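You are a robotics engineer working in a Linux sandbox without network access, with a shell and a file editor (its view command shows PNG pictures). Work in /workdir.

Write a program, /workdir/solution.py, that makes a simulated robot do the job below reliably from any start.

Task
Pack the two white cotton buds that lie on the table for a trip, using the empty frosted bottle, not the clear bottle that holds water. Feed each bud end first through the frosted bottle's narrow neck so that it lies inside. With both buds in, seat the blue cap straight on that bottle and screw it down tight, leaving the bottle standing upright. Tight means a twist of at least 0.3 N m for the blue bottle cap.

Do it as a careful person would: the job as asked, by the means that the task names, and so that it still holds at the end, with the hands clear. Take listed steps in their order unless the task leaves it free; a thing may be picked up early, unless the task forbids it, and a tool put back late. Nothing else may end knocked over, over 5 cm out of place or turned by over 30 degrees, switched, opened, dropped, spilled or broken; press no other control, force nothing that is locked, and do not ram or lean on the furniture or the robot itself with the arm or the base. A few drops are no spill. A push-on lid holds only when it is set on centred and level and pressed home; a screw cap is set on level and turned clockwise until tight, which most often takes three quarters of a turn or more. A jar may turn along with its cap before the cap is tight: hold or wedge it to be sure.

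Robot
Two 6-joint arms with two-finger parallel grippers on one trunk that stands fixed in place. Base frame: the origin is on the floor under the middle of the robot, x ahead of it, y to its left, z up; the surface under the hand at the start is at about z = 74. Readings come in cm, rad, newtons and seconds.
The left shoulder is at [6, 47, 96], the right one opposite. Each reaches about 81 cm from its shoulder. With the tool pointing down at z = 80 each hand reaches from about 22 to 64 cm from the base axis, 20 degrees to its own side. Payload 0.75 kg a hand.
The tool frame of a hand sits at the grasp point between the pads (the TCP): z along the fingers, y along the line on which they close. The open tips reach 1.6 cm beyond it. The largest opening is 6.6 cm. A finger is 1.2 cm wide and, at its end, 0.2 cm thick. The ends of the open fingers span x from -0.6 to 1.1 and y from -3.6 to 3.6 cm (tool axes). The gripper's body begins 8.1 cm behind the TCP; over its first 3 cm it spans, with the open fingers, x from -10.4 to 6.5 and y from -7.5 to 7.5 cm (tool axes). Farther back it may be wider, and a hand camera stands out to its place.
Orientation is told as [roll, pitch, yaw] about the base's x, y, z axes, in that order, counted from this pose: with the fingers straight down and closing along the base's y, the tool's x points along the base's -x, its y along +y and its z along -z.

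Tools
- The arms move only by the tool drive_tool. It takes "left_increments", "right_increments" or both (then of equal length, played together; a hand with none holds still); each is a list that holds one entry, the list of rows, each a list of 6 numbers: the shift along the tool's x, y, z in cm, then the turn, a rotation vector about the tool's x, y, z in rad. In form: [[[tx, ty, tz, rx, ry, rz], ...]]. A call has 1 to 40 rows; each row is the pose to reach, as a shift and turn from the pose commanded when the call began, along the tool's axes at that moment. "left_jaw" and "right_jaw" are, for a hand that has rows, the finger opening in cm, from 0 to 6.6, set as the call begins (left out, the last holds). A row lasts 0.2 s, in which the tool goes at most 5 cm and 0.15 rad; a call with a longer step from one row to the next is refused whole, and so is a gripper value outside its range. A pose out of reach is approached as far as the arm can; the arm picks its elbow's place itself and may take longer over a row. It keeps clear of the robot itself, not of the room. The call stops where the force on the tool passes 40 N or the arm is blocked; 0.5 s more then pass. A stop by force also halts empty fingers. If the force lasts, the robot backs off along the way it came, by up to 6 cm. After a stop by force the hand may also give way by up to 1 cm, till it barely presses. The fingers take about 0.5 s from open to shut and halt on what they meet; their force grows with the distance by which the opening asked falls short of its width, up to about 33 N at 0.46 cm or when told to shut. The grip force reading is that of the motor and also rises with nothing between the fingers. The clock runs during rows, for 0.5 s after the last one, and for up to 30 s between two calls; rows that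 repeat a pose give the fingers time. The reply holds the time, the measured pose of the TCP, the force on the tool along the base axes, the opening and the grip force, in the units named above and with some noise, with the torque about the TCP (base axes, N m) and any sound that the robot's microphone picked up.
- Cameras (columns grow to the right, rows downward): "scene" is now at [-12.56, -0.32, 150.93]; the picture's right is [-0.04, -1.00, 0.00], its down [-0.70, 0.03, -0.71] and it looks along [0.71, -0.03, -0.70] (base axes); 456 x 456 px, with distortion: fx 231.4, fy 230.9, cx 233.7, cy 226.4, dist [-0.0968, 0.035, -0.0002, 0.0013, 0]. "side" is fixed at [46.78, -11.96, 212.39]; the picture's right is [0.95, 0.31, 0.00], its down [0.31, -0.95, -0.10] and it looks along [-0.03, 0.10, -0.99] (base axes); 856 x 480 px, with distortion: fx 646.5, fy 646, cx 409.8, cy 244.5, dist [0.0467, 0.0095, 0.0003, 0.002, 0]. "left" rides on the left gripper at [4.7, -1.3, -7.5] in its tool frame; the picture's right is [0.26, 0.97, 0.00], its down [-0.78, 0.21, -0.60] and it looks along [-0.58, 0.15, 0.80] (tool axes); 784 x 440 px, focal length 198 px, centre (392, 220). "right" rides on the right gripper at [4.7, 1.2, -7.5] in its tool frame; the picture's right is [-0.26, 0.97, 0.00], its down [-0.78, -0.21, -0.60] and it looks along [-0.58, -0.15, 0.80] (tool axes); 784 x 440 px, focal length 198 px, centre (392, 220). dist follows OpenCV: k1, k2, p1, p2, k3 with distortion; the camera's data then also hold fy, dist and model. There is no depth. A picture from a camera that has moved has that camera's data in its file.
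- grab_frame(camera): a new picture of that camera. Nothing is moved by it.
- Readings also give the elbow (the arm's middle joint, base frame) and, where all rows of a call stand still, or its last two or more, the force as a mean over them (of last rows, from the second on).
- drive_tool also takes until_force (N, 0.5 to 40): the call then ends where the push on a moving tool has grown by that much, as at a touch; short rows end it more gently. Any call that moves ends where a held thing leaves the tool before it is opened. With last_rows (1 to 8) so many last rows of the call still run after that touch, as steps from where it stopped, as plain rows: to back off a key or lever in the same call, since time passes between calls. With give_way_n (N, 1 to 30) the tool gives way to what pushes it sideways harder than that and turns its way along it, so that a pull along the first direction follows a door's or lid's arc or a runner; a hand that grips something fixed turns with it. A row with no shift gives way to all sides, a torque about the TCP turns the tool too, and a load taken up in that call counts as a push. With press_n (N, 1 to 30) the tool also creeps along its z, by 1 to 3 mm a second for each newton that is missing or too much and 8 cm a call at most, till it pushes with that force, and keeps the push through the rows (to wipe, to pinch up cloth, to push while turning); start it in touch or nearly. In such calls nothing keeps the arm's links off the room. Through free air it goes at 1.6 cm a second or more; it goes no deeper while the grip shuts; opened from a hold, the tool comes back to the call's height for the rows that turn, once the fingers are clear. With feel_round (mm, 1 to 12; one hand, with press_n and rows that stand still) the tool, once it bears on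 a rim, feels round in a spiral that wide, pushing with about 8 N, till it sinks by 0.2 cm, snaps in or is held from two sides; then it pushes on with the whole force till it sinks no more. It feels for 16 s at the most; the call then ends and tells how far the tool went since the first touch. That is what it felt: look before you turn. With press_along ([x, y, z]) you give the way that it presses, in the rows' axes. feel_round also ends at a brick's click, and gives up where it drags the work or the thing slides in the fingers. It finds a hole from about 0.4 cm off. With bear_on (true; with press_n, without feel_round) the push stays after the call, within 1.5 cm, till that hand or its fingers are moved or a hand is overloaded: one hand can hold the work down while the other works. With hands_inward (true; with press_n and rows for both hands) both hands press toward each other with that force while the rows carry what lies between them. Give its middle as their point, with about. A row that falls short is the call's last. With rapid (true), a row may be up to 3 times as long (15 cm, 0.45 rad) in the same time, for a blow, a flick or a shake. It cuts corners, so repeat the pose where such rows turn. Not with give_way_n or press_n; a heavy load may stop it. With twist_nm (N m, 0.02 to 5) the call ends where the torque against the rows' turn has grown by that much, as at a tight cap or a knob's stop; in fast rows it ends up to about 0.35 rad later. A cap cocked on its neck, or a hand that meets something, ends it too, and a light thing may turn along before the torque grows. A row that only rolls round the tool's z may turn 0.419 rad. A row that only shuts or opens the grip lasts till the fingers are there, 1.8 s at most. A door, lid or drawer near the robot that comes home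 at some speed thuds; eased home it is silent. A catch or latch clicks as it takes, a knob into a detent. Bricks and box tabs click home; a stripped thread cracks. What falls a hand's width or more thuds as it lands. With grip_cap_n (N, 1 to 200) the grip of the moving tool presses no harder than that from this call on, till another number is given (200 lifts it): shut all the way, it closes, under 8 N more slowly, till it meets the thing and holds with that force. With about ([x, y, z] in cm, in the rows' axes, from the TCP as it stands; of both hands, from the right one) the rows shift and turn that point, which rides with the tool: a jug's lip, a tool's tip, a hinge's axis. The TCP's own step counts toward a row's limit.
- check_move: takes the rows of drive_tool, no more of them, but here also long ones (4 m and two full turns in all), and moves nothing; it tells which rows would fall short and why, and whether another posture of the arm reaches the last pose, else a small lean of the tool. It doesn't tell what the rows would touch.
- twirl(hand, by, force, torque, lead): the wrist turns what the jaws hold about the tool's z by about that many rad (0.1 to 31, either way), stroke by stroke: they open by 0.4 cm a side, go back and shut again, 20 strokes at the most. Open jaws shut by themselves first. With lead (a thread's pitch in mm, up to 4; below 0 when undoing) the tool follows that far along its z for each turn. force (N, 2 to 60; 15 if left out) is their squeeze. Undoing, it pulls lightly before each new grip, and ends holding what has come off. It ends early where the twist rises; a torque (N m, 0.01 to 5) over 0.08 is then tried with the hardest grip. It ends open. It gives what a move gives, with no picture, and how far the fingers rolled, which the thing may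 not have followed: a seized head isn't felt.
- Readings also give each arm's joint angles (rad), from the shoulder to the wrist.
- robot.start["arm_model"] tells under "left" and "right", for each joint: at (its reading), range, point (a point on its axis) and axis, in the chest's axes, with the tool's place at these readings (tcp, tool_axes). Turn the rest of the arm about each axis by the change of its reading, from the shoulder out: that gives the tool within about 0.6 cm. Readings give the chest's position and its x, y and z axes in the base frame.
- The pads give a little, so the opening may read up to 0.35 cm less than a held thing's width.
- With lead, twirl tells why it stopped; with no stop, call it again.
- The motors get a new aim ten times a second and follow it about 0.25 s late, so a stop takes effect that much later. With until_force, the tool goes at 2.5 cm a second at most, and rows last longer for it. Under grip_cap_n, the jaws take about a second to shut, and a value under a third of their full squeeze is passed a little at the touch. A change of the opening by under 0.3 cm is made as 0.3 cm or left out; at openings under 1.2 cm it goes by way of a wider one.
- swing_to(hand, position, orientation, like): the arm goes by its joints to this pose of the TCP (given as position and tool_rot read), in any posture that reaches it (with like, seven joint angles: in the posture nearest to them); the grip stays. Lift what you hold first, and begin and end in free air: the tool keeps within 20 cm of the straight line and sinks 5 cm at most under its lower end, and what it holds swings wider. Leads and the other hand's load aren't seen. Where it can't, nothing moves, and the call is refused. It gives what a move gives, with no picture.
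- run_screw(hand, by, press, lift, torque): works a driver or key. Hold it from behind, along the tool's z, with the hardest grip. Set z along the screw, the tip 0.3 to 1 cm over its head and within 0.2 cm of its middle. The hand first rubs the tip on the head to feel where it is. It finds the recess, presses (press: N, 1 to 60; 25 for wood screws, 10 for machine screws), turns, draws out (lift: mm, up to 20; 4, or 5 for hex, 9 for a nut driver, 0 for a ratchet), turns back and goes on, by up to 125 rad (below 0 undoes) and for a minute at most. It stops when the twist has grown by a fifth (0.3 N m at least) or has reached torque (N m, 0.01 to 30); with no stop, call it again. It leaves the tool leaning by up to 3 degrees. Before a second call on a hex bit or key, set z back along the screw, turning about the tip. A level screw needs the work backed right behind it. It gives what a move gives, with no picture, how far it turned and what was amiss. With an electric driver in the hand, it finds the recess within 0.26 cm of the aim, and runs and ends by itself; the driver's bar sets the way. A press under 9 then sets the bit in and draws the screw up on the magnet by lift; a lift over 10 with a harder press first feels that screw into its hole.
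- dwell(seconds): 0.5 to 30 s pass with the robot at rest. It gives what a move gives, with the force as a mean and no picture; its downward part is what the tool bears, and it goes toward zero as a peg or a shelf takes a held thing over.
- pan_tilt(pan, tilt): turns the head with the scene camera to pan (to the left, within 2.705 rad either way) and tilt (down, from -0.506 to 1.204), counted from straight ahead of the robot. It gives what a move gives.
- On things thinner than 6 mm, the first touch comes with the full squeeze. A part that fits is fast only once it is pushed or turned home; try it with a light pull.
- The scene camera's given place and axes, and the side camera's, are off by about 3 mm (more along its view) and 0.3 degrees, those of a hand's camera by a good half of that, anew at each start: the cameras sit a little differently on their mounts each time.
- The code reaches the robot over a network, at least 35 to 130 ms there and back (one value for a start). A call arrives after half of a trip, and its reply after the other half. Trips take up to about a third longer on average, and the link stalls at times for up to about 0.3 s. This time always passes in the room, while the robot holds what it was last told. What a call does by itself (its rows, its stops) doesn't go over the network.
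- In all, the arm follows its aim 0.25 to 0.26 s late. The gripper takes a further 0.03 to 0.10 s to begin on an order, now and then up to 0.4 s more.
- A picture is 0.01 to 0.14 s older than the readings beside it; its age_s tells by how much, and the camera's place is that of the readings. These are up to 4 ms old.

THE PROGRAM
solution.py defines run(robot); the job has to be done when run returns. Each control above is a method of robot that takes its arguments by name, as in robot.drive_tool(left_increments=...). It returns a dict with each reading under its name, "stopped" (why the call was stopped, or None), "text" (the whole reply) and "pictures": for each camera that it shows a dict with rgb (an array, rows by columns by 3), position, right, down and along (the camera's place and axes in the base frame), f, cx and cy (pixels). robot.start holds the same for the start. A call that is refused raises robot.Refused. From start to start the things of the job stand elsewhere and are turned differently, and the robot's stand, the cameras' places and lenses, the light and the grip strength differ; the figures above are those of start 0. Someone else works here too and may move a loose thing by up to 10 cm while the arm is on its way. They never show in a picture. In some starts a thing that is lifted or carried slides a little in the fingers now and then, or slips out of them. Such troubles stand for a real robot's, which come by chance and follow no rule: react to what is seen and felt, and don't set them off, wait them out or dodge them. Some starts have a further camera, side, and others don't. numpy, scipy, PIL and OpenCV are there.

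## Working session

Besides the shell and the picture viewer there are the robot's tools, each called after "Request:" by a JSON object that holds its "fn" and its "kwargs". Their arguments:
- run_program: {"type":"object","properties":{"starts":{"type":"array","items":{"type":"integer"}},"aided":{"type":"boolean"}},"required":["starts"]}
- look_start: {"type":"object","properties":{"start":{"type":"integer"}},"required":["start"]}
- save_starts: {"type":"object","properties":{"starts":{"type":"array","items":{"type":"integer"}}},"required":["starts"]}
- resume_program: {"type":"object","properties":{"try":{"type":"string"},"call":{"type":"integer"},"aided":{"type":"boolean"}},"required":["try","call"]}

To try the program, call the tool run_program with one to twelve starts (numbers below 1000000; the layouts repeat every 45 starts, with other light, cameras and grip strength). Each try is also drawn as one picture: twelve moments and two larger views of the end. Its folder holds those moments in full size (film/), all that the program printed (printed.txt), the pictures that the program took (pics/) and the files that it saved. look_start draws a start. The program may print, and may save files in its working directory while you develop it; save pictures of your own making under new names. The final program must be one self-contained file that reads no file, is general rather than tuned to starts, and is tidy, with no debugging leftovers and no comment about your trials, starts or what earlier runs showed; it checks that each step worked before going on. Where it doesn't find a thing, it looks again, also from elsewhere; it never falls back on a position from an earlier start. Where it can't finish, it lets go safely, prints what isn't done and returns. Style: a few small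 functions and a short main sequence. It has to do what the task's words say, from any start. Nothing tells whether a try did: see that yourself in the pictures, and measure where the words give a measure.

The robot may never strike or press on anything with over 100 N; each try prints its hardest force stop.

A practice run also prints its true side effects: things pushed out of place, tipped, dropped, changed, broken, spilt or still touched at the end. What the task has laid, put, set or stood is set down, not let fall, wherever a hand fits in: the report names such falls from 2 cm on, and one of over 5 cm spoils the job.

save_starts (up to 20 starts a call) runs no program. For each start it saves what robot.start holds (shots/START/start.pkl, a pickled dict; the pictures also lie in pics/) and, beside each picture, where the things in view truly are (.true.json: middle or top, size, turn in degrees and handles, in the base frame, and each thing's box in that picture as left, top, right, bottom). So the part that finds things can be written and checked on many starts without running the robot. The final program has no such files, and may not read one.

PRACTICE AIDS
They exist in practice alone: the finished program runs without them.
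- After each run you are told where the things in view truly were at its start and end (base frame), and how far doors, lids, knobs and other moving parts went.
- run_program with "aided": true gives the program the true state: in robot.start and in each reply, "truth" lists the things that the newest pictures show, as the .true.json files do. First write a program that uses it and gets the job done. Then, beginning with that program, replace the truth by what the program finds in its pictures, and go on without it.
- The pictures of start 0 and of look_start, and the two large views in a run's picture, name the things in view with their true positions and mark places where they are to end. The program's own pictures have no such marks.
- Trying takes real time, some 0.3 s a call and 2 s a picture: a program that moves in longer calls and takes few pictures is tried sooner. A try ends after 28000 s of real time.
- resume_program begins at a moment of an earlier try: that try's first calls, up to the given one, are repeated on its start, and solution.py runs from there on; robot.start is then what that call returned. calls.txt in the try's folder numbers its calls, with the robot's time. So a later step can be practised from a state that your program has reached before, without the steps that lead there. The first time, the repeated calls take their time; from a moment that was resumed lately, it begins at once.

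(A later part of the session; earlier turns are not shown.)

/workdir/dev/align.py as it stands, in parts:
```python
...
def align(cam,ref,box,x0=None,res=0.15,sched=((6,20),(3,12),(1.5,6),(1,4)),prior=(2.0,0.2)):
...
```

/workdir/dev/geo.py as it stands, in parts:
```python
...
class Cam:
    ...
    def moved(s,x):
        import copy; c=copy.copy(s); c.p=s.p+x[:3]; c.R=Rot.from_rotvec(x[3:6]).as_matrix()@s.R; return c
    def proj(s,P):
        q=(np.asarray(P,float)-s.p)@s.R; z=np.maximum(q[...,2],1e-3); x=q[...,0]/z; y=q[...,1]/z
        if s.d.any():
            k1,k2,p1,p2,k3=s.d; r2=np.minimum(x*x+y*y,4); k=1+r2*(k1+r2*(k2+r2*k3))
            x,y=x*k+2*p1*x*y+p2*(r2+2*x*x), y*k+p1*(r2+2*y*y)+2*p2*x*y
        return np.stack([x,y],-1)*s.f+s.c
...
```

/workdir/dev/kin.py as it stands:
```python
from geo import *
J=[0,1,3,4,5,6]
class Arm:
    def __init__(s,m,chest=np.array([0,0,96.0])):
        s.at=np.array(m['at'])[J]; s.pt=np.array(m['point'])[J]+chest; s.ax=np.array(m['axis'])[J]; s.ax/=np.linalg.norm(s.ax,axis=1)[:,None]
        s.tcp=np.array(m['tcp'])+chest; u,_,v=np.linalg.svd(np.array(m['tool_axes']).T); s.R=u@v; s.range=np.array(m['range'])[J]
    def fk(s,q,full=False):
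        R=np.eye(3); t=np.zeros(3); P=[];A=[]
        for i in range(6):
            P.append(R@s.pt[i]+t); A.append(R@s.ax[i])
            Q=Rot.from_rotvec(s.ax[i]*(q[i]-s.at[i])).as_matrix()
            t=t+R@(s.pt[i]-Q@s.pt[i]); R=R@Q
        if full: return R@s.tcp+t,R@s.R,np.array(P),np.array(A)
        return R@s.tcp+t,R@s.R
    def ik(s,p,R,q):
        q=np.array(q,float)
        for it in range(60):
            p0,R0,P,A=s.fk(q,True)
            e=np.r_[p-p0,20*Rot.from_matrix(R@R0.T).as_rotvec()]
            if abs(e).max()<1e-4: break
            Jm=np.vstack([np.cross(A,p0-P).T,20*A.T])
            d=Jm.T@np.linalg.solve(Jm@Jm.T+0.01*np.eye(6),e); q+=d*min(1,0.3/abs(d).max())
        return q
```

Request:
{"fn": "run_program", "kwargs": {"starts": [6,0,19,33,61,100], "aided": true}}

```text
start 6: the program ran to its end; ended at 108 s after 85 calls; force stops 0; side effects: none; picture: runs/006_start6/film.png
truly, at the start (base frame, cm): cotton bud middle [39.9, 10.3, 74.2], turned -44.0 degrees; frosted bottle middle [51.4, 7.5, 82.1], turned -56.0 degrees; cotton bud middle [29.2, 18.2, 74.2], turned 129.0 degrees; blue bottle cap middle [36.9, -13.0, 74.8], turned 180.0 degrees
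truly, at the end (base frame, cm): cotton bud middle [39.9, 10.3, 74.2], turned -44.0 degrees; frosted bottle middle [51.4, 7.5, 82.1], turned -56.0 degrees; cotton bud middle [29.2, 18.2, 74.2], turned 129.0 degrees; blue bottle cap middle [36.9, -13.0, 74.8], turned 180.0 degrees; white bottle cap middle [61.9, 2.0, 74.8], turned 180.0 degrees
truly, parts that move: wipe pack lid turns from 0 (shut) to 150 (open) degrees: -0 at the start, -0 to -0 on the way, -0 at the end
0.48  1.45 -1.12 -0.39  3.63] lag [-0.000e+00 -4.900e+01  2.000e+00 -3.128e+03 -7.810e+02  3.135e+03] [16.1, -12.5, -5.0] None []
left 41.1 [ 1.02  0.41  1.28 -0.52  0.8  -0.74] lag [  5. -46. -15.  -8.   5.  -2.] [3.1, -2.7, -8.2] None []
left 44.0 [0.6  0.32 1.34 0.   1.48 0.  ] lag [ -6. -42.   0.   9.   6.   5.] [16.6, -11.2, 1.4] None []
left 47.0 [ 0.35 -0.08  1.86 -0.    1.36  1.  ] lag [ -4. -31.   3.  -0.  -5.   9.] [13.5, -5.7, 3.0] None []
left 50.1 [ 0.75  0.43  1.22 -0.    1.78 -0.3 ] lag [  3.  -4. -14.  -0.   5.  -5.] [-13.2, 13.0, -5.3] None []
left 53.1 [ 0.   -0.25  1.63  0.    1.75  0.  ] lag [ -5. -27.   2.   0.   2.   2.] [12.3, -0.6, 6.3] None []
right 54.5 [ 0.5   0.15  1.58 -0.    1.41  0.  ] lag [  4.   0. -18.  -0.  -2.  -3.] [-10.7, -5.4, -2.7] None []
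right 57.5 [ 0.9   0.52  1.03 -0.    1.6   1.2 ] lag [  3.  -5. -17.  -2.   6.   3.] [-13.2, -17.1, -6.0] None []
right 61.6 [ 0.9   0.83  0.47 -0.    1.84 -1.5 ] lag [  1.   2. -28.   2.  10.  -8.] [-5.7, -7.9, -0.7] None []
right 66.8 [0.6  0.48 1.12 0.   1.24 2.6 ] lag [ -2. -45.  -2.  -2.  -4.  10.] [18.5, 14.2, 2.7] None []
right 69.5 [ 0.8   0.48  1.17 -0.    0.79  2.8 ] lag [  1. -45.   4.   5. -12.   0.] [12.6, 12.0, 1.0] None []
right 72.7 [ 0.9   0.32  1.64 -0.   -0.12  2.8 ] lag [ -1. -45.   3. -23.  -8.  27.] [11.4, 13.7, -2.0] None []
right 77.2 [ 0.6   0.48  1.45 -1.12 -0.39  3.63] lag [-2.000e+00 -7.000e+00 -1.200e+01 -3.144e+03 -7.740e+02  3.145e+03] [-10.3, -6.6, 1.8] None []
right 83.9 [ 0.8   0.48  1.45  1.12 -0.39 -3.63] lag [    0.    -7.   -13.  3133.  -779. -3140.] [-9.9, -11.4, 1.5] None []
right 88.8 [0.78 0.41 1.28 0.52 0.8  0.74] lag [ -3. -48.  -8.  12.  -5.  -3.] [0.1, 0.7, -7.4] None []
right 91.8 [0.6  0.32 1.34 0.   1.48 0.  ] lag [ -4. -40.  -2.   0.   7. -10.] [13.9, 10.4, -0.2] None []
right 94.7 [ 0.35 -0.08  1.86 -0.    1.36 -1.  ] lag [ -4. -30.  -1.   2.  -2.  -9.] [12.2, 4.9, 2.7] None []
right 97.8 [0.75 0.43 1.22 0.   1.78 0.3 ] lag [ 3. -6. -9. -2.  1.  9.] [-13.4, -12.5, -4.6] None []
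right 100.8 [ 0.   -0.25  1.63  0.    1.75  0.  ] lag [ -7. -30.   4.   2.  -6.  -2.] [11.9, 2.0, 8.2] None []
right 102.6 [ 0.83  0.42  1.02 -0.    1.71  0.83] lag [  3.  -5. -13.   2.  -5.   4.] [-11.5, -14.2, -6.3] None []
left 104.9 [ 0.44  0.14  1.99  1.35  0.97 -1.95] lag [ 3. -0.  1.  8. -3. -6.] [2.2, 0.9, 6.2] None []
right 108.2 [ 0.83  0.42  1.02 -0.    1.71 -0.74] lag [  1. -10.  -6.  -2.  -5.  -3.] [-13.3, -15.3, -8.8] None []
143.2851746082306

start 0: the program ran to its end; ended at 105 s after 85 calls; force stops 0; side effects: none; picture: runs/006_start0/film.png
truly, at the start (base frame, cm): cotton bud middle [48.7, -3.8, 74.2], turned 92.0 degrees; frosted bottle middle [62.5, -16.5, 82.1], turned -78.0 degrees; cotton bud middle [53.5, 16.1, 74.2], turned 40.0 degrees; blue bottle cap middle [50.8, -18.0, 74.8], turned -180.0 degrees
truly, at the end (base frame, cm): cotton bud middle [48.7, -3.8, 74.2], turned 92.0 degrees; frosted bottle middle [62.5, -16.5, 82.1], turned -78.0 degrees; cotton bud middle [53.5, 16.1, 74.2], turned 40.0 degrees; blue bottle cap middle [50.8, -18.0, 74.8], turned -180.0 degrees; wipe pack lid middle [64.5, 36.5, 79.0], turned to -0.0 degrees (shut 0.0, open 150.0); wet wipe pack middle [64.5, 36.5, 76.6], turned 112.0 degrees
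truly, parts that move: wipe pack lid turns from 0 (shut) to 150 (open) degrees: -0 at the start, -0 to -0 on the way, -0 at the end
ft 35.0 [ 0.6   0.48  1.45 -1.12 -0.39  3.63] lag [-3.000e+00 -4.900e+01 -1.000e+00 -3.153e+03 -7.770e+02  3.158e+03] [15.9, -12.2, -4.8] None []
left 39.8 [ 1.02  0.41  1.28 -0.52  0.8  -0.74] lag [  3. -44. -17.  -3.   5.  -4.] [4.4, -4.6, -4.2] None []
left 42.6 [0.6  0.32 1.34 0.   1.48 0.  ] lag [ -4. -40.  -2.   5.   9.   7.] [15.7, -11.7, 1.1] None []
left 45.4 [ 0.35 -0.08  1.86 -0.    1.36  1.  ] lag [ -4. -33.   3.  -2.  -4.   3.] [12.6, -5.8, 2.1] None []
left 48.4 [ 0.75  0.43  1.22 -0.    1.78 -0.3 ] lag [ 3. -6. -9. -2. -1. -5.] [-14.6, 13.2, -4.5] None []
left 51.3 [ 0.   -0.25  1.63  0.    1.75  0.  ] lag [ -5. -30.   2.  -2.  -5.   7.] [12.4, -0.5, 8.6] None []
right 52.6 [ 0.5   0.15  1.58 -0.    1.41  0.  ] lag [  4.   2. -16.  -2.  -4.   2.] [-13.5, -7.6, -3.6] None []
right 55.5 [ 0.9   0.52  1.03 -0.    1.6   1.2 ] lag [  3.  -1. -20.  -2.   7.   6.] [-13.4, -18.1, -5.9] None []
right 59.6 [ 0.9   0.83  0.47 -0.    1.84 -1.5 ] lag [-1. -8. -8.  3.  1. -4.] [-3.0, -5.4, 0.4] None []
right 64.6 [0.6  0.48 1.12 0.   1.24 2.6 ] lag [ -2. -48.  -2.   0.  -2.   3.] [21.9, 14.9, 3.3] None []
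right 67.1 [ 0.8   0.48  1.17 -0.    0.79  2.8 ] lag [  2. -41.   4.  -2. -14.   9.] [9.5, 10.0, 0.3] None []
right 70.2 [ 0.9   0.32  1.64 -0.   -0.12  2.8 ] lag [  3. -47.   3.  37. -15. -36.] [12.2, 15.8, -2.6] None []
right 74.5 [ 0.6   0.48  1.45 -1.12 -0.39  3.63] lag [-2.000e+00 -5.000e+00 -1.300e+01 -3.133e+03 -7.700e+02  3.135e+03] [-14.2, -9.0, 2.6] None []
right 81.0 [ 0.8   0.48  1.45  1.12 -0.39 -3.63] lag [    0.    -5.   -13.  3133.  -781. -3140.] [-11.4, -12.2, 1.9] None []
right 85.9 [0.78 0.41 1.28 0.52 0.8  0.74] lag [ -1. -46. -17.   5.   5.   4.] [4.3, 5.2, -6.7] None []
right 88.7 [0.6  0.32 1.34 0.   1.48 0.  ] lag [ -4. -44.   0.  -3.   7.  -5.] [16.6, 12.6, 1.2] None []
right 91.5 [ 0.35 -0.08  1.86 -0.    1.36 -1.  ] lag [ -3. -35.   1.  -0.  -2.  -2.] [14.4, 6.6, 2.4] None []
right 94.5 [0.75 0.43 1.22 0.   1.78 0.3 ] lag [  3.  -1. -16.   0.   6.   5.] [-14.6, -13.7, -4.3] None []
right 97.4 [ 0.   -0.25  1.63  0.    1.75  0.  ] lag [ -3. -30.   2.   2.  -3.  -2.] [15.1, 1.2, 7.9] None []
right 99.1 [ 0.83  0.42  1.02 -0.    1.71  0.83] lag [  4.   0. -18.  -3.   0.   6.] [-13.3, -15.7, -7.6] None []
left 101.4 [ 0.44  0.14  1.99  1.35  0.97 -1.95] lag [ 3. -2. -1.  7. -5.  1.] [1.0, 0.7, 5.7] None []
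right 104.5 [ 0.83  0.42  1.02 -0.    1.71 -0.74] lag [ 1. -8. -6. -0. -4. -8.] [-11.4, -13.4, -7.5] None []
135.3844347000122

start 19: the program ran to its end; ended at 103 s after 85 calls; force stops 0; side effects: none; picture: runs/006_start19/film.png
truly, at the start (base frame, cm): cotton bud middle [31.0, 24.7, 74.2], turned -10.0 degrees; frosted bottle middle [37.3, 4.7, 82.1], turned -16.0 degrees; cotton bud middle [37.1, 33.9, 74.2], turned -151.0 degrees
truly, at the end (base frame, cm): cotton bud middle [31.0, 24.7, 74.2], turned -10.0 degrees; frosted bottle middle [37.3, 4.7, 82.1], turned -16.0 degrees; cotton bud middle [37.1, 33.9, 74.2], turned -151.0 degrees; blue bottle cap middle [35.0, -2.2, 74.8], turned -180.0 degrees; white bottle cap middle [60.0, 12.8, 74.8], turned -180.0 degrees; wipe pack lid middle [64.5, 41.5, 79.0], turned to -0.0 degrees (shut 0.0, open 150.0); wet wipe pack middle [64.5, 41.5, 76.6], turned 112.0 degrees
truly, parts that move: wipe pack lid turns from 0 (shut) to 150 (open) degrees: -0 at the start, -0 to -0 on the way, -0 at the end
.63] lag [-3.000e+00 -5.000e+00  1.000e+00 -3.137e+03 -7.750e+02  3.145e+03] [3.4, -2.7, 4.7] None []
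left 38.6 [ 1.02  0.41  1.28 -0.52  0.8  -0.74] lag [  5. -43. -15.  -5.   0.  -0.] [3.1, -2.8, -6.1] None []
left 41.4 [0.6  0.32 1.34 0.   1.48 0.  ] lag [ -6. -39.   0.   7.  11.   3.] [16.9, -12.1, 2.0] None []
left 44.1 [ 0.35 -0.08  1.86 -0.    1.36  1.  ] lag [ -4. -31.   5.  -0.  -4.   9.] [15.7, -5.6, 3.9] None []
left 47.1 [ 0.75  0.43  1.22 -0.    1.78 -0.3 ] lag [  3.  -2. -19.   2.  10.  -5.] [-15.6, 15.0, -6.8] None []
left 50.0 [ 0.   -0.25  1.63  0.    1.75  0.  ] lag [ -5. -23.   2.   0.  -3.   5.] [12.5, -0.5, 10.1] None []
right 51.3 [ 0.5   0.15  1.58 -0.    1.41  0.  ] lag [  4.   0. -16.  -0.  -4.   0.] [-12.8, -7.4, -2.0] None []
right 54.2 [ 0.9   0.52  1.03 -0.    1.6   1.2 ] lag [  3.   0. -22.   2.  11.   8.] [-13.6, -16.8, -6.9] None []
right 58.2 [ 0.9   0.83  0.47 -0.    1.84 -1.5 ] lag [  1.  -1. -21.   2.  10.  -3.] [-16.3, -22.0, -7.5] None []
right 63.2 [0.6  0.48 1.12 0.   1.24 2.6 ] lag [ -4. -48.  -0.  -2.  -4.   5.] [13.0, 10.8, -1.8] None []
right 65.8 [ 0.8   0.48  1.17 -0.    0.79  2.8 ] lag [  4. -41.   1.  -3. -11.   7.] [13.8, 14.9, 2.9] None []
right 68.8 [ 0.9   0.32  1.64 -0.   -0.12  2.8 ] lag [  3. -47.  -2.  14.  -3. -13.] [13.1, 13.3, -2.9] None []
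right 73.1 [ 0.6   0.48  1.45 -1.12 -0.39  3.63] lag [-2.000e+00 -5.000e+00 -1.300e+01 -3.140e+03 -7.740e+02  3.142e+03] [-11.2, -7.4, 2.6] None []
right 79.6 [ 0.8   0.48  1.45  1.12 -0.39 -3.63] lag [ 2.000e+00 -5.000e+00 -1.000e+00  3.130e+03 -7.810e+02 -3.142e+03] [0.3, -0.3, 4.5] None []
right 84.5 [0.78 0.41 1.28 0.52 0.8  0.74] lag [ -3. -48. -10.  10.  -2.   0.] [1.2, 2.5, -8.2] None []
right 87.3 [0.6  0.32 1.34 0.   1.48 0.  ] lag [  0. -44.   0.  -9.   9.  -2.] [14.7, 11.7, 0.0] None []
right 90.0 [ 0.35 -0.08  1.86 -0.    1.36 -1.  ] lag [ -4. -38.   6.  -0.  -9.  -7.] [14.9, 5.8, 2.6] None []
right 93.0 [0.75 0.43 1.22 0.   1.78 0.3 ] lag [  5.  -2. -12.   0.   5.   5.] [-12.8, -13.2, -5.1] None []
right 95.8 [ 0.   -0.25  1.63  0.    1.75  0.  ] lag [ -9. -29.   0.   2.  -3.  -7.] [12.9, 1.1, 7.7] None []
right 97.5 [ 0.83  0.42  1.02 -0.    1.71  0.83] lag [  1.  -5. -11.   3.  -7.   3.] [-12.5, -13.6, -5.8] None []
left 99.8 [ 0.44  0.14  1.99  1.35  0.97 -1.95] lag [ 3. -2.  4. 14. -5. -6.] [4.1, -1.0, 6.6] None []
right 103.0 [ 0.83  0.42  1.02 -0.    1.71 -0.74] lag [  1. -10.  -3.  -0.  -4.  -8.] [-8.5, -9.9, -4.1] None []
137.68624114990234

start 33: the program ran to its end; ended at 106 s after 85 calls; force stops 0; side effects: none; picture: runs/006_start33/film.png
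truly, at the start (base frame, cm): cotton bud middle [35.8, 17.0, 74.2], turned 91.0 degrees; frosted bottle middle [40.8, 7.2, 82.1], turned -180.0 degrees; cotton bud middle [39.3, 26.9, 74.2], turned 150.0 degrees; blue bottle cap middle [31.5, -8.0, 74.8], turned 180.0 degrees; white bottle cap middle [56.5, 7.0, 74.8], turned 180.0 degrees
truly, at the end (base frame, cm): cotton bud middle [35.8, 17.0, 74.2], turned 91.0 degrees; frosted bottle middle [40.8, 7.2, 82.1], turned -180.0 degrees; cotton bud middle [39.3, 26.9, 74.2], turned 150.0 degrees; blue bottle cap middle [31.5, -8.0, 74.8], turned 180.0 degrees; white bottle cap middle [56.5, 7.0, 74.8], turned 180.0 degrees
truly, parts that move: wipe pack lid turns from 0 (shut) to 150 (open) degrees: -0 at the start, -0 to -0 on the way, -0 at the end
3] lag [-3.000e+00 -4.600e+01  1.000e+00 -3.130e+03 -7.750e+02  3.137e+03] [14.8, -10.3, -4.6] None []
left 40.4 [ 1.02  0.41  1.28 -0.52  0.8  -0.74] lag [  5. -46. -13.  -8.   2.   1.] [1.1, -0.6, -7.8] None []
left 43.3 [0.6  0.32 1.34 0.   1.48 0.  ] lag [ -4. -40.  -2.   7.   7.   7.] [14.6, -10.7, 0.5] None []
left 46.1 [ 0.35 -0.08  1.86 -0.    1.36  1.  ] lag [ -6. -33.   5.  -0.  -7.   2.] [12.5, -5.9, 3.3] None []
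left 49.2 [ 0.75  0.43  1.22 -0.    1.78 -0.3 ] lag [  5.  -2. -16.  -2.   6.  -7.] [-13.7, 12.5, -5.2] None []
left 52.1 [ 0.   -0.25  1.63  0.    1.75  0.  ] lag [ -5. -30.   6.   2.  -6.   5.] [12.5, -0.4, 7.4] None []
right 53.5 [ 0.5   0.15  1.58 -0.    1.41  0.  ] lag [  6.  -2. -11.  -3.  -9.   3.] [-12.0, -6.8, -1.4] None []
right 56.5 [ 0.9   0.52  1.03 -0.    1.6   1.2 ] lag [  5.  -5. -13.  -5.   2.  11.] [-13.7, -16.8, -5.6] None []
right 60.6 [ 0.9   0.83  0.47 -0.    1.84 -1.5 ] lag [  1.  -7. -10.   3.   1.  -6.] [-18.3, -23.1, -8.1] None []
right 65.7 [0.6  0.48 1.12 0.   1.24 2.6 ] lag [  0. -50.   4.  -2.  -6.  10.] [15.9, 11.4, -0.1] None []
right 68.2 [ 0.8   0.48  1.17 -0.    0.79  2.8 ] lag [  2. -41.  -1.  -2.  -9.   4.] [12.2, 13.3, 1.9] None []
right 71.4 [ 0.9   0.32  1.64 -0.   -0.12  2.8 ] lag [  3. -45.   3.  21. -13. -22.] [13.0, 14.3, -2.4] None []
right 75.7 [ 0.6   0.48  1.45 -1.12 -0.39  3.63] lag [-2.000e+00 -5.000e+00 -1.300e+01 -3.132e+03 -7.740e+02  3.135e+03] [-12.8, -8.5, 2.3] None []
right 82.3 [ 0.8   0.48  1.45  1.12 -0.39 -3.63] lag [ 2.000e+00 -5.000e+00 -1.300e+01  3.137e+03 -7.770e+02 -3.144e+03] [-10.2, -12.1, 1.5] None []
right 87.3 [0.78 0.41 1.28 0.52 0.8  0.74] lag [ -3. -44. -17.   8.   7.   6.] [2.6, 3.7, -6.8] None []
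right 90.1 [0.6  0.32 1.34 0.   1.48 0.  ] lag [ -2. -47.   5.  -3.  -0.  -5.] [13.7, 10.3, -0.3] None []
right 93.0 [ 0.35 -0.08  1.86 -0.    1.36 -1.  ] lag [ -3. -33.   3.   2.  -5. -10.] [14.1, 5.7, 2.5] None []
right 96.1 [0.75 0.43 1.22 0.   1.78 0.3 ] lag [  1.  -2. -16.   0.   6.   3.] [-13.8, -13.1, -4.7] None []
right 99.0 [ 0.   -0.25  1.63  0.    1.75  0.  ] lag [ -5. -29.   2.   0.  -5.  -7.] [13.7, 1.0, 9.1] None []
right 100.8 [ 0.83  0.42  1.02 -0.    1.71  0.83] lag [  4.  -5. -13.  -2.  -7.   4.] [-13.4, -14.6, -6.5] None []
left 103.1 [ 0.44  0.14  1.99  1.35  0.97 -1.95] lag [ 5. -2. -1.  8. -5.  1.] [2.3, 0.6, 5.4] None []
right 106.3 [ 0.83  0.42  1.02 -0.    1.71 -0.74] lag [ 1. -8. -4.  3. -2. -4.] [-10.4, -12.8, -5.7] None []
139.4640474319458

start 61: the program ran to its end; ended at 106 s after 85 calls; force stops 0; side effects: none; picture: runs/006_start61/film.png
truly, at the start (base frame, cm): cotton bud middle [54.4, -2.8, 74.2], turned -171.0 degrees; frosted bottle middle [68.6, -17.0, 82.1], turned 150.0 degrees; cotton bud middle [59.1, 4.9, 74.2], turned -5.0 degrees; blue bottle cap middle [54.6, -18.0, 74.8], turned -180.0 degrees
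truly, at the end (base frame, cm): cotton bud middle [54.4, -2.8, 74.2], turned -171.0 degrees; frosted bottle middle [68.6, -17.0, 82.1], turned 150.0 degrees; cotton bud middle [59.1, 4.9, 74.2], turned -5.0 degrees; blue bottle cap middle [54.6, -18.0, 74.8], turned -180.0 degrees; wipe pack lid middle [64.5, 36.5, 79.0], turned to -0.0 degrees (shut 0.0, open 150.0); wet wipe pack middle [64.5, 36.5, 76.6], turned 112.0 degrees
truly, parts that move: wipe pack lid turns from 0 (shut) to 150 (open) degrees: -0 at the start, -0 to -0 on the way, -0 at the end
8  1.45 -1.12 -0.39  3.63] lag [-2.000e+00 -4.900e+01  2.000e+00 -3.125e+03 -7.770e+02  3.135e+03] [15.8, -12.0, -5.5] None []
left 40.2 [ 1.02  0.41  1.28 -0.52  0.8  -0.74] lag [ -0. -48. -11.   6.  -4. -11.] [0.8, 0.1, -8.4] None []
left 43.1 [0.6  0.32 1.34 0.   1.48 0.  ] lag [ -2. -44.   0.   3.   2.   9.] [12.3, -8.3, -0.6] None []
left 45.9 [ 0.35 -0.08  1.86 -0.    1.36  1.  ] lag [ -3. -33.   3.  -2.  -4.   5.] [13.2, -6.1, 2.5] None []
left 48.9 [ 0.75  0.43  1.22 -0.    1.78 -0.3 ] lag [  3.  -4. -11.  -0.   1.  -5.] [-13.5, 12.9, -4.5] None []
left 51.8 [ 0.   -0.25  1.63  0.    1.75  0.  ] lag [ -2. -30.   4.   0.  -3.   7.] [12.2, -0.8, 7.1] None []
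right 53.2 [ 0.5   0.15  1.58 -0.    1.41  0.  ] lag [  4.  -4. -12.  -0.  -9.   2.] [-12.5, -7.4, -3.8] None []
right 56.2 [ 0.9   0.52  1.03 -0.    1.6   1.2 ] lag [  5.  -5. -17.  -2.   4.  10.] [-15.9, -20.4, -8.6] None []
right 60.2 [ 0.9   0.83  0.47 -0.    1.84 -1.5 ] lag [ -1.  -7. -14.  -0.   3.  -1.] [-10.6, -15.7, -4.3] None []
right 65.3 [0.6  0.48 1.12 0.   1.24 2.6 ] lag [ -2. -43.  -2.  -2.   0.   6.] [16.7, 11.7, 1.0] None []
right 67.9 [ 0.8   0.48  1.17 -0.    0.79  2.8 ] lag [  4. -33.   4.  -5. -12.   9.] [14.4, 13.1, 4.9] None []
right 71.0 [ 0.9   0.32  1.64 -0.   -0.12  2.8 ] lag [  1. -44.   3. -42.  -8.  48.] [13.7, 15.8, -0.7] None []
right 75.3 [ 0.6   0.48  1.45 -1.12 -0.39  3.63] lag [-3.000e+00 -7.000e+00 -1.500e+01 -3.132e+03 -7.670e+02  3.131e+03] [-11.8, -9.3, 1.5] None []
right 81.9 [ 0.8   0.48  1.45  1.12 -0.39 -3.63] lag [    0.    -7.   -13.  3121.  -781. -3128.] [-12.7, -12.2, 1.4] None []
right 86.8 [0.78 0.41 1.28 0.52 0.8  0.74] lag [ -3. -44. -17.  10.   2.  -1.] [-3.2, -0.6, -9.5] None []
right 89.6 [0.6  0.32 1.34 0.   1.48 0.  ] lag [ -2. -40.   2.  -3.   7.  -5.] [17.8, 13.5, 2.2] None []
right 92.4 [ 0.35 -0.08  1.86 -0.    1.36 -1.  ] lag [ -3. -30.   3.  -2.  -4.  -5.] [13.6, 6.2, 3.8] None []
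right 95.5 [0.75 0.43 1.22 0.   1.78 0.3 ] lag [  3.  -2. -18.   0.   6.   9.] [-15.6, -15.2, -6.8] None []
right 98.4 [ 0.   -0.25  1.63  0.    1.75  0.  ] lag [ -5. -29.   7.  -2.  -3.  -3.] [14.3, 0.5, 9.6] None []
right 100.1 [ 0.83  0.42  1.02 -0.    1.71  0.83] lag [  3.  -3. -18.  -0.  -5.   6.] [-14.5, -17.3, -9.0] None []
left 102.4 [ 0.44  0.14  1.99  1.35  0.97 -1.95] lag [ 0. -0.  2. 14.  1. -7.] [1.7, 0.5, 6.6] None []
right 105.6 [ 0.83  0.42  1.02 -0.    1.71 -0.74] lag [ 1. -8. -8. -0. -2. -8.] [-12.2, -14.9, -7.1] None []
136.45458579063416

start 100: the program ran to its end; ended at 106 s after 85 calls; force stops 0; side effects: none; picture: runs/006_start100/film.png
truly, at the start (base frame, cm): cotton bud middle [34.9, 12.4, 74.2], turned 161.0 degrees; frosted bottle middle [44.3, -0.5, 82.1], turned 13.0 degrees; cotton bud middle [34.0, 21.2, 74.2], turned 70.0 degrees; blue bottle cap middle [25.4, -8.0, 74.8], turned -180.0 degrees; white bottle cap middle [50.4, 7.0, 74.8], turned -180.0 degrees
truly, at the end (base frame, cm): cotton bud middle [34.9, 12.4, 74.2], turned 161.0 degrees; frosted bottle middle [44.3, -0.5, 82.1], turned 13.0 degrees; cotton bud middle [34.0, 21.2, 74.2], turned 70.0 degrees; white bottle cap middle [50.4, 7.0, 74.8], turned -180.0 degrees; blue bottle cap middle [25.4, -8.0, 74.8], turned -180.0 degrees
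truly, parts that move: wipe pack lid turns from 0 (shut) to 150 (open) degrees: -0 at the start, -0 to -0 on the way, -0 at the end
2 -0.39  3.63] lag [-3.000e+00 -4.700e+01  1.000e+00 -3.137e+03 -7.740e+02  3.145e+03] [16.6, -11.1, -5.5] None []
left 40.5 [ 1.02  0.41  1.28 -0.52  0.8  -0.74] lag [  5. -48. -13. -12.   2.  -2.] [1.6, -0.7, -9.5] None []
left 43.4 [0.6  0.32 1.34 0.   1.48 0.  ] lag [ -2. -42.  -2.   5.   9.   7.] [16.0, -11.0, 0.2] None []
left 46.2 [ 0.35 -0.08  1.86 -0.    1.36  1.  ] lag [ -3. -37.   6.  -0. -11.  10.] [14.0, -5.8, 2.4] None []
left 49.3 [ 0.75  0.43  1.22 -0.    1.78 -0.3 ] lag [ 3. -6. -9. -0.  1. -3.] [-13.9, 13.4, -5.7] None []
left 52.2 [ 0.   -0.25  1.63  0.    1.75  0.  ] lag [ -5. -29.   2.   2.  -3.   3.] [13.1, 0.4, 8.0] None []
right 53.6 [ 0.5   0.15  1.58 -0.    1.41  0.  ] lag [  8.  -2. -12.  -3.  -9.   2.] [-12.7, -6.3, -3.3] None []
right 56.6 [ 0.9   0.52  1.03 -0.    1.6   1.2 ] lag [  5.  -3. -15.  -2.   6.   8.] [-13.1, -16.0, -4.6] None []
right 60.6 [ 0.9   0.83  0.47 -0.    1.84 -1.5 ] lag [  1.  -1. -19.   2.  10.  -1.] [-16.2, -19.9, -6.5] None []
right 65.7 [0.6  0.48 1.12 0.   1.24 2.6 ] lag [ -2. -43.  -7.  -2.   3.   8.] [20.6, 14.3, 2.8] None []
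right 68.3 [ 0.8   0.48  1.17 -0.    0.79  2.8 ] lag [  1. -36.   1.   5. -11.  -3.] [9.0, 7.9, 1.3] None []
right 71.4 [ 0.9   0.32  1.64 -0.   -0.12  2.8 ] lag [  3. -45.   0.  -9.  -8.  13.] [12.6, 14.6, -1.7] None []
right 75.8 [ 0.6   0.48  1.45 -1.12 -0.39  3.63] lag [-3.000e+00 -4.000e+00 -1.500e+01 -3.137e+03 -7.680e+02  3.140e+03] [-11.1, -8.4, 2.4] None []
right 82.4 [ 0.8   0.48  1.45  1.12 -0.39 -3.63] lag [ 2.000e+00 -5.000e+00 -1.200e+01  3.142e+03 -7.810e+02 -3.145e+03] [-6.9, -6.3, 1.9] None []
right 87.3 [0.78 0.41 1.28 0.52 0.8  0.74] lag [ -3. -50. -11.   3.  -2.   6.] [3.5, 4.2, -5.8] None []
right 90.2 [0.6  0.32 1.34 0.   1.48 0.  ] lag [ -2. -42.  -2.  -5.  11.  -3.] [15.7, 12.1, 0.1] None []
right 93.0 [ 0.35 -0.08  1.86 -0.    1.36 -1.  ] lag [ -4. -33.   5.  -0.  -5.  -2.] [12.9, 5.3, 2.4] None []
right 96.0 [0.75 0.43 1.22 0.   1.78 0.3 ] lag [  3.  -4. -11.   0.   1.   9.] [-12.5, -12.6, -5.0] None []
right 99.0 [ 0.   -0.25  1.63  0.    1.75  0.  ] lag [ -3. -30.   2.   0.  -6.   0.] [12.2, 0.9, 7.5] None []
right 100.7 [ 0.83  0.42  1.02 -0.    1.71  0.83] lag [  4.  -1. -15.  -2.  -5.   6.] [-12.3, -14.3, -6.0] None []
left 103.0 [ 0.44  0.14  1.99  1.35  0.97 -1.95] lag [ 3. -2.  4. 15. -6. -7.] [2.1, 1.1, 6.3] None []
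right 106.3 [ 0.83  0.42  1.02 -0.    1.71 -0.74] lag [ 1. -7. -8.  2. -2. -4.] [-11.0, -13.1, -7.9] None []
138.59753918647766
```

```bash
cd /workdir; ls runs; cat runs/*6_start6/printed.txt | cut -c1-220; tail -qn1 runs/*/printed.txt
```

```text
004_start19
005_start6
006_start0
006_start100
006_start19
006_start33
006_start6
006_start61
left 1.8 [ 0.   -0.25  1.63  0.    1.75  0.  ] lag [ -5. -27.   0.  -2.   4.  -3.] [13.4, -0.5, 5.3] None []
right 3.9 [ 0.   -0.25  1.63  0.    1.75  0.  ] lag [ -3. -30.   7.  -2.  -8.  -7.] [11.5, 1.2, 7.8] None []
left 6.7 [ 0.5   0.15  1.58 -0.    1.41  0.  ] lag [  4.   2. -16.  -0.  -5.   3.] [-10.9, 6.1, -2.5] None []
left 9.8 [ 0.9   0.52  1.03  0.    1.6  -1.2 ] lag [  3.  -5. -15.   0.   2.  -3.] [-13.0, 16.9, -5.8] None []
left 13.9 [ 0.9   0.83  0.47 -0.    1.84  1.5 ] lag [-1. -8. -8. -3.  1. 11.] [-17.8, 21.0, -8.0] None []
left 19.1 [ 0.6   0.48  1.12  0.    1.24 -2.6 ] lag [ -2. -45.  -2.   0.   0.  -3.] [19.6, -15.0, 2.7] None []
left 21.8 [ 0.8   0.48  1.17  0.    0.79 -2.8 ] lag [  2. -26.   1.  -2. -14.  -4.] [6.4, -6.1, 2.2] None []
left 25.0 [ 0.9   0.32  1.64  0.   -0.12 -2.8 ] lag [  3. -45.   1.  23.  -8. -18.] [12.9, -14.7, -1.8] None []
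left 29.5 [ 0.8   0.48  1.45  1.12 -0.39 -3.63] lag [-3.000e+00 -4.000e+00 -1.300e+01  3.114e+03 -7.700e+02 -3.112e+03] [-11.2, 10.2, 3.0] None []
left 36.2 [ 0.6   0.48  1.45 -1.12 -0.39  3.63] lag [-0.000e+00 -4.900e+01  2.000e+00 -3.128e+03 -7.810e+02  3.135e+03] [16.1, -12.5, -5.0] None []
left 41.1 [ 1.02  0.41  1.28 -0.52  0.8  -0.74] lag [  5. -46. -15.  -8.   5.  -2.] [3.1, -2.7, -8.2] None []
left 44.0 [0.6  0.32 1.34 0.   1.48 0.  ] lag [ -6. -42.   0.   9.   6.   5.] [16.6, -11.2, 1.4] None []
left 47.0 [ 0.35 -0.08  1.86 -0.    1.36  1.  ] lag [ -4. -31.   3.  -0.  -5.   9.] [13.5, -5.7, 3.0] None []
left 50.1 [ 0.75  0.43  1.22 -0.    1.78 -0.3 ] lag [  3.  -4. -14.  -0.   5.  -5.] [-13.2, 13.0, -5.3] None []
left 53.1 [ 0.   -0.25  1.63  0.    1.75  0.  ] lag [ -5. -27.   2.   0.   2.   2.] [12.3, -0.6, 6.3] None []
right 54.5 [ 0.5   0.15  1.58 -0.    1.41  0.  ] lag [  4.   0. -18.  -0.  -2.  -3.] [-10.7, -5.4, -2.7] None []
right 57.5 [ 0.9   0.52  1.03 -0.    1.6   1.2 ] lag [  3.  -5. -17.  -2.   6.   3.] [-13.2, -17.1, -6.0] None []
right 61.6 [ 0.9   0.83  0.47 -0.    1.84 -1.5 ] lag [  1.   2. -28.   2.  10.  -8.] [-5.7, -7.9, -0.7] None []
right 66.8 [0.6  0.48 1.12 0.   1.24 2.6 ] lag [ -2. -45.  -2.  -2.  -4.  10.] [18.5, 14.2, 2.7] None []
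right 69.5 [ 0.8   0.48  1.17 -0.    0.79  2.8 ] lag [  1. -45.   4.   5. -12.   0.] [12.6, 12.0, 1.0] None []
right 72.7 [ 0.9   0.32  1.64 -0.   -0.12  2.8 ] lag [ -1. -45.   3. -23.  -8.  27.] [11.4, 13.7, -2.0] None []
right 77.2 [ 0.6   0.48  1.45 -1.12 -0.39  3.63] lag [-2.000e+00 -7.000e+00 -1.200e+01 -3.144e+03 -7.740e+02  3.145e+03] [-10.3, -6.6, 1.8] None []
right 83.9 [ 0.8   0.48  1.45  1.12 -0.39 -3.63] lag [    0.    -7.   -13.  3133.  -779. -3140.] [-9.9, -11.4, 1.5] None []
right 88.8 [0.78 0.41 1.28 0.52 0.8  0.74] lag [ -3. -48.  -8.  12.  -5.  -3.] [0.1, 0.7, -7.4] None []
right 91.8 [0.6  0.32 1.34 0.   1.48 0.  ] lag [ -4. -40.  -2.   0.   7. -10.] [13.9, 10.4, -0.2] None []
right 94.7 [ 0.35 -0.08  1.86 -0.    1.36 -1.  ] lag [ -4. -30.  -1.   2.  -2.  -9.] [12.2, 4.9, 2.7] None []
right 97.8 [0.75 0.43 1.22 0.   1.78 0.3 ] lag [ 3. -6. -9. -2.  1.  9.] [-13.4, -12.5, -4.6] None []
right 100.8 [ 0.   -0.25  1.63  0.    1.75  0.  ] lag [ -7. -30.   4.   2.  -6.  -2.] [11.9, 2.0, 8.2] None []
right 102.6 [ 0.83  0.42  1.02 -0.    1.71  0.83] lag [  3.  -5. -13.   2.  -5.   4.] [-11.5, -14.2, -6.3] None []
left 104.9 [ 0.44  0.14  1.99  1.35  0.97 -1.95] lag [ 3. -0.  1.  8. -3. -6.] [2.2, 0.9, 6.2] None []
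right 108.2 [ 0.83  0.42  1.02 -0.    1.71 -0.74] lag [  1. -10.  -6.  -2.  -5.  -3.] [-13.3, -15.3, -8.8] None []
143.2851746082306
55.71459913253784
135.3844347000122
138.59753918647766
137.68624114990234
139.4640474319458
143.2851746082306
136.45458579063416
```

```bash
cd /workdir
cd dev; cat > an5.py <<'E'
from align import *
import sys
np.set_printoptions(suppress=True,linewidth=200,precision=2)
def load(run):
    L=pickle.load(open(f'/workdir/runs/{run}/log.pkl','rb'))
    shots=[];last=None
    for n,k,r in L:
        if 'left_position' in r: last=r
        if n=='grab_frame':
            for c,p in r['pictures'].items(): shots.append((c,Cam(p),last,r.get('truth')))
    return shots
if __name__=='__main__':
    sh=load('006_start0')
    a=[s[1].rgb[...,::-1] for s in sh[-2:]]
    sc=[cv2.resize(load(f'006_start{s}')[1][1].rgb[130:300,100:360,::-1],(522,340),interpolation=cv2.INTER_CUBIC) for s in (0,19,61)]
    cv2.imwrite('/tmp/a.png',np.vstack([np.hstack(a)[:,:1566],np.hstack(sc)]))
E
python3 an5.py
```

```text
(no output)
```

View /tmp/a.png

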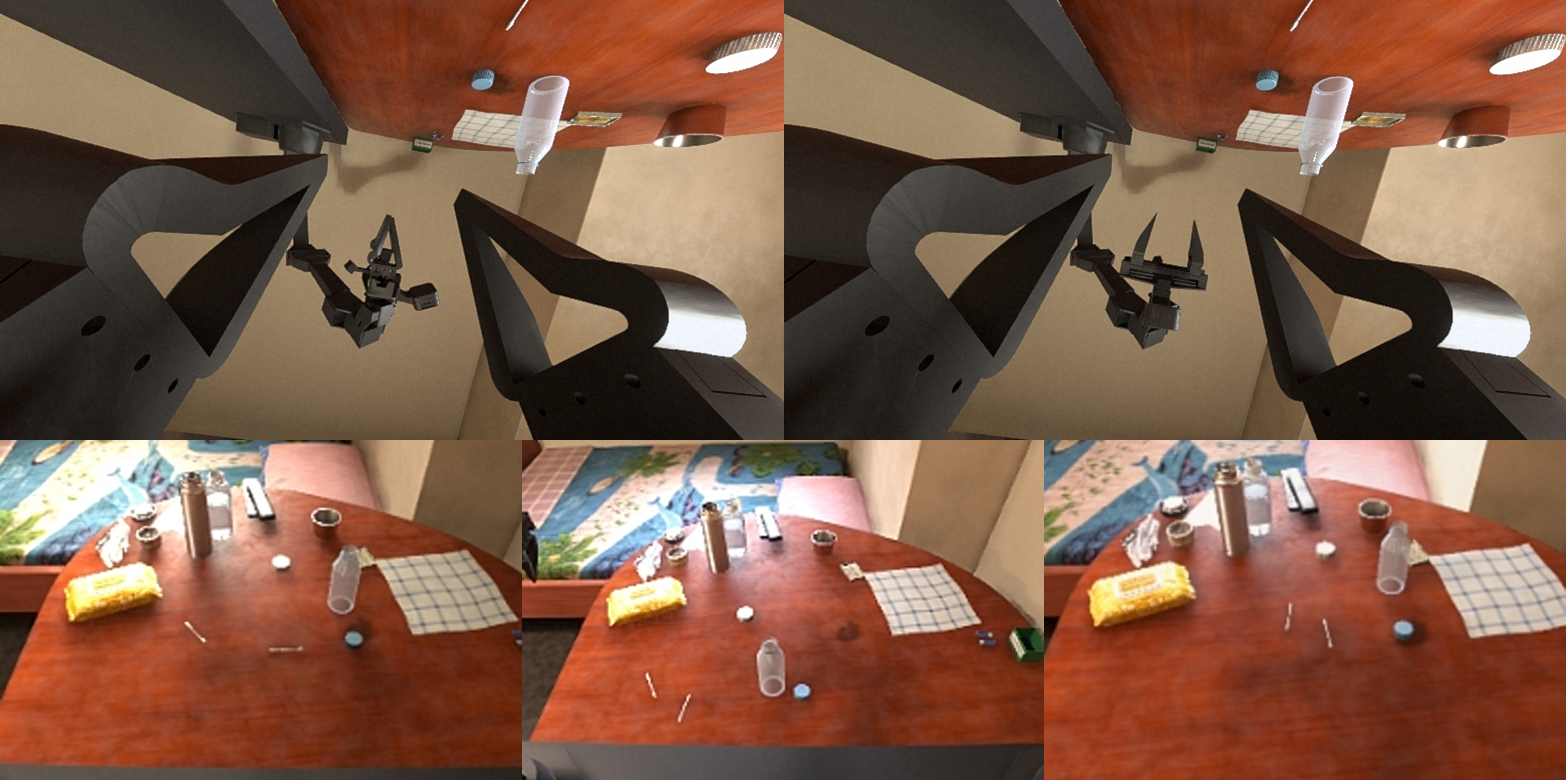

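```bash
cd /workdir/dev; cat > bundle.py <<'E'
from kin import *
BOX=(20,72,-40,44)
def blur(a,s): return cv2.GaussianBlur(a,(0,0),s)
def grid(res): 
    X,Y=np.meshgrid(np.arange(BOX[0],BOX[1],res),np.arange(BOX[2],BOX[3],res),indexing='ij'); return np.stack([X,Y,np.full_like(X,74.0)],-1)
def wood(rgb):
    f=blur(rgb.astype(np.float32),0.8)
    return (f[...,0]>1.45*f[...,1])&(f[...,0]>1.6*f[...,2])&(f[...,0]>60)&(f[...,0]<252)
def prep(cam):
    f=cam.rgb.astype(np.float32); cam.grey=np.log(f[...,1]+0.3*f[...,0]+10)
    cam.mask=cv2.erode(wood(cam.rgb).astype(np.uint8),np.ones((5,5),np.uint8),borderValue=0).astype(np.float32)
    return cam
def texture(cam,G,res,s1,s2):
    uv=cam.proj(G).astype(np.float32)
    g=cv2.remap(cam.grey,uv[...,0],uv[...,1],cv2.INTER_LINEAR); m=(cv2.remap(cam.mask,uv[...,0],uv[...,1],cv2.INTER_LINEAR)>0.99)
    d=G-cam.p; m&=(d@cam.R[:,2]>1)&(np.hypot(d[...,0],d[...,1])<-1.5*d[...,2]); m=m.astype(np.float32)
    mean=lambda a,s: blur(a*m,s/res)/(blur(m,s/res)+1e-4)
    b=mean(g,s1)-mean(g,s2); b/=np.sqrt(mean(b*b,2*s2)+1e-5)
    return b*m,m*(blur(m,s1/res)>0.9)
def coarse(cam,ref):
    res=0.4; G=grid(res); A,ma=texture(ref,G,res,0.45,2.0); best=[]
    n=16; A=np.pad(A*ma,n); ma=np.pad(ma,n)
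    for yaw in np.radians([-7.5,-5,-2.5,0,2.5,5,7.5]):
      for tx,ty in [(0,0),(4,0),(-4,0),(0,4),(0,-4)]:
        x=np.r_[0,0,0,np.radians([tx,ty]),yaw]; h=cam.p[2]-74; x[:2]=[h*x[4],-h*x[3]]
        B,mb=texture(cam.moved(x),G,res,0.45,2.0)
        s=cv2.matchTemplate(A,B*mb,cv2.TM_CCORR)/np.sqrt(cv2.matchTemplate(ma,mb,cv2.TM_CCORR).clip(0)+200)
        i=np.unravel_index(s.argmax(),s.shape); x[:2]+=(np.array(i)-n)*res; best.append((s.max(),x,s.std()))
    return max(best,key=lambda b:b[0])
def bundle(cams,X,prior,sched,iters=6,centre=None):
    # X: n x 6 corrections ; prior: n x 6 sd about centre
    n=len(cams); X=X.copy(); centre=np.zeros_like(X) if centre is None else centre
    for res,s1,s2 in sched:
        G=grid(res)
        for it in range(iters):
            C=[c.moved(x) for c,x in zip(cams,X)]
            T=[texture(c,G,res,s1,s2) for c in C]
            B=np.array([t[0] for t in T]); W=np.array([t[1] for t in T])
            M=(B*W).sum(0)/(W.sum(0)+1e-6); r=B-M; W=W/(1+blur(np.moveaxis(r*r*W,0,-1),s2/res).transpose(2,0,1)/0.2); S=W.sum(0)+1e-6
            M=(B*W).sum(0)/S; gx,gy=np.gradient(M,res)
            ok=cv2.erode(((W>0).sum(0)>=2).astype(np.uint8),np.ones((3,3),np.uint8))>0
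            Jw=np.zeros((ok.sum(),6*n),np.float32); H=np.zeros((6*n,6*n)); b=np.zeros(6*n); g=np.stack([gx[ok],gy[ok]],-1)
            for i,c in enumerate(C):
                d=G[ok]-c.p; g3=np.c_[g,-(g*d[:,:2]).sum(1)/d[:,2]]; Ji=np.c_[g3,np.cross(d,g3)].astype(np.float32); k=slice(6*i,6*i+6)
                Jw[:,k]=Ji*W[i][ok][:,None]; H[k,k]=Ji.T@Jw[:,k]; b[k]=Jw[:,k].T@(B[i]-M)[ok]
            H-=Jw.T@(Jw/S[ok][:,None]); sc=res**2/(12*s1*s1)/0.3; H*=sc; b*=sc
            P=np.diag(1/prior.ravel()**2); dx=np.linalg.solve(H+P,b-P@(X-centre).ravel()).reshape(n,6); X+=dx
    cc=[]
    for i in range(n):
        O=((B*W).sum(0)-B[i]*W[i])/(S-W[i]+1e-6); m=(W[i]>0)&(S-W[i]>0.01); cc.append((np.corrcoef(B[i][m],O[m])[0,1] if m.sum()>50 else 0,m.sum()*res*res))
    return X,np.array(cc),np.sqrt(np.diag(np.linalg.inv(H+P))).reshape(n,6),M
E
cat > an6.py <<'E'
from bundle import *
from an5 import load
import sys,time
for s in sys.argv[1:]:
    sh=load(f'006_start{s}'); scene=prep(sh[1][1]); views=[v for v in sh[2:-2] if v[1] is not None][:24]
    X=[np.zeros(6)]; cams=[scene]; t=time.time(); keep=[]; zs=[]
    for v in views:
        c=prep(v[1]); z,x,sd=coarse(c,scene); zs.append(round(float(z/sd),1))
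        if z/sd>3.5: X.append(x); cams.append(c); keep.append(v)
    print(s,zs,time.time()-t)
    X=np.array(X); prior=np.tile([3,3,3,.2,.2,.2],(len(X),1)); prior[0]=[.003,.003,.3,.005,.005,.0001]
    X,cc,sd,M=bundle(cams,X,prior,[(0.4,0.6,2.5),(0.4,0.4,1.6),(0.25,0.25,1.0)],7)
    print(time.time()-t,'scene',X[0,:3],np.degrees(X[0,3:]),cc[:,0])
    pickle.dump([(v[0],v[2],v[1].p,v[1].R,x,c,d) for v,x,c,d in zip(keep,X[1:],cc[1:],sd[1:])],open(f'/tmp/cal{s}.pkl','wb'))
    cv2.imwrite(f'/tmp/M{s}.png',np.clip(M*50+128,0,255).astype(np.uint8))
E
export OMP_NUM_THREADS=1 OPENBLAS_NUM_THREADS=1; (python3 an6.py 6 0 19 > /tmp/o1 &  python3 an6.py 33 61 100 > /tmp/o2; wait); cat /tmp/o1 /tmp/o2
```

```text
6 [5.9, 5.3, 5.5, 4.7, 5.2, 5.1, 5.4, 4.0, 4.9, 5.8, 5.8, 5.7, 5.1, 5.7, 5.9, 5.3, 5.1, 5.1, 4.1, 4.5, 5.2, 5.4, 5.1, 5.7] 3.7555131912231445
7.501147508621216 scene [0.   0.   0.02] [-0.07 -0.25  0.  ] [0.76 0.9  0.89 0.87 0.87 0.9  0.87 0.88 0.89 0.9  0.9  0.92 0.88 0.87 0.94 0.93 0.95 0.9  0.91 0.9  0.82 0.88 0.91 0.88 0.94]
0 [5.6, 5.6, 5.6, 5.7, 5.4, 5.3, 4.9, 5.1, 5.0, 5.6, 5.9, 5.6, 5.3, 5.5, 6.0, 5.4, 5.6, 5.5, 5.5, 5.1, 5.5, 5.5, 5.0, 5.5] 3.8853671550750732
7.926421403884888 scene [-0.    0.   -0.01] [-0.21  0.37  0.  ] [0.85 0.93 0.91 0.9  0.9  0.93 0.89 0.89 0.91 0.9  0.93 0.94 0.91 0.79 0.89 0.9  0.9  0.88 0.88 0.84 0.8  0.88 0.84 0.76 0.87]
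19 [5.8, 5.3, 5.4, 5.1, 5.1, 4.6, 4.4, 3.8, 4.5, 5.7, 5.4, 5.4, 5.2, 5.3, 5.8, 5.1, 5.6, 5.5, 5.3, 4.3, 5.6, 5.4, 5.0, 5.3] 3.938216209411621
7.924950361251831 scene [ 0.   -0.    0.04] [ 0.17  0.28 -0.  ] [0.87 0.9  0.91 0.93 0.9  0.92 0.88 0.88 0.92 0.92 0.9  0.92 0.91 0.88 0.93 0.93 0.95 0.91 0.93 0.89 0.8  0.91 0.93 0.91 0.94]
33 [5.6, 5.5, 5.6, 5.2, 4.9, 4.5, 4.1, 4.2, 3.9, 5.6, 5.4, 5.3, 5.1, 4.8, 5.5, 5.0, 4.9, 4.7, 4.6, 4.6, 5.0, 5.2, 4.6, 5.1] 3.7219889163970947
7.624342679977417 scene [ 0.   -0.    0.05] [-0.26  0.34 -0.  ] [0.84 0.92 0.88 0.93 0.89 0.92 0.83 0.82 0.9  0.9  0.92 0.9  0.89 0.85 0.92 0.92 0.94 0.91 0.91 0.84 0.8  0.91 0.9  0.83 0.93]
61 [5.5, 5.5, 5.6, 5.4, 5.6, 5.6, 5.1, 5.1, 5.2, 5.3, 5.3, 5.4, 5.4, 5.7, 5.6, 5.4, 5.8, 5.2, 5.3, 5.0, 5.3, 5.6, 5.4, 5.8] 3.928445339202881
7.966348648071289 scene [ 0.   -0.    0.02] [-0.03 -0.08 -0.  ] [0.91 0.94 0.94 0.93 0.91 0.95 0.92 0.92 0.92 0.9  0.94 0.94 0.93 0.85 0.95 0.94 0.96 0.93 0.94 0.9  0.83 0.92 0.89 0.9  0.94]
100 [5.6, 5.2, 5.6, 5.3, 5.4, 4.8, 4.2, 4.4, 4.3, 5.6, 5.4, 5.3, 4.9, 5.2, 5.3, 5.0, 5.1, 5.4, 4.8, 4.3, 5.5, 4.9, 4.7, 5.0] 4.014667749404907
8.001831531524658 scene [ 0.   -0.    0.07] [ 0.09  0.   -0.  ] [0.84 0.95 0.94 0.92 0.93 0.95 0.91 0.91 0.94 0.92 0.95 0.95 0.92 0.81 0.94 0.91 0.93 0.89 0.92 0.89 0.77 0.91 0.86 0.86 0.91]
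```

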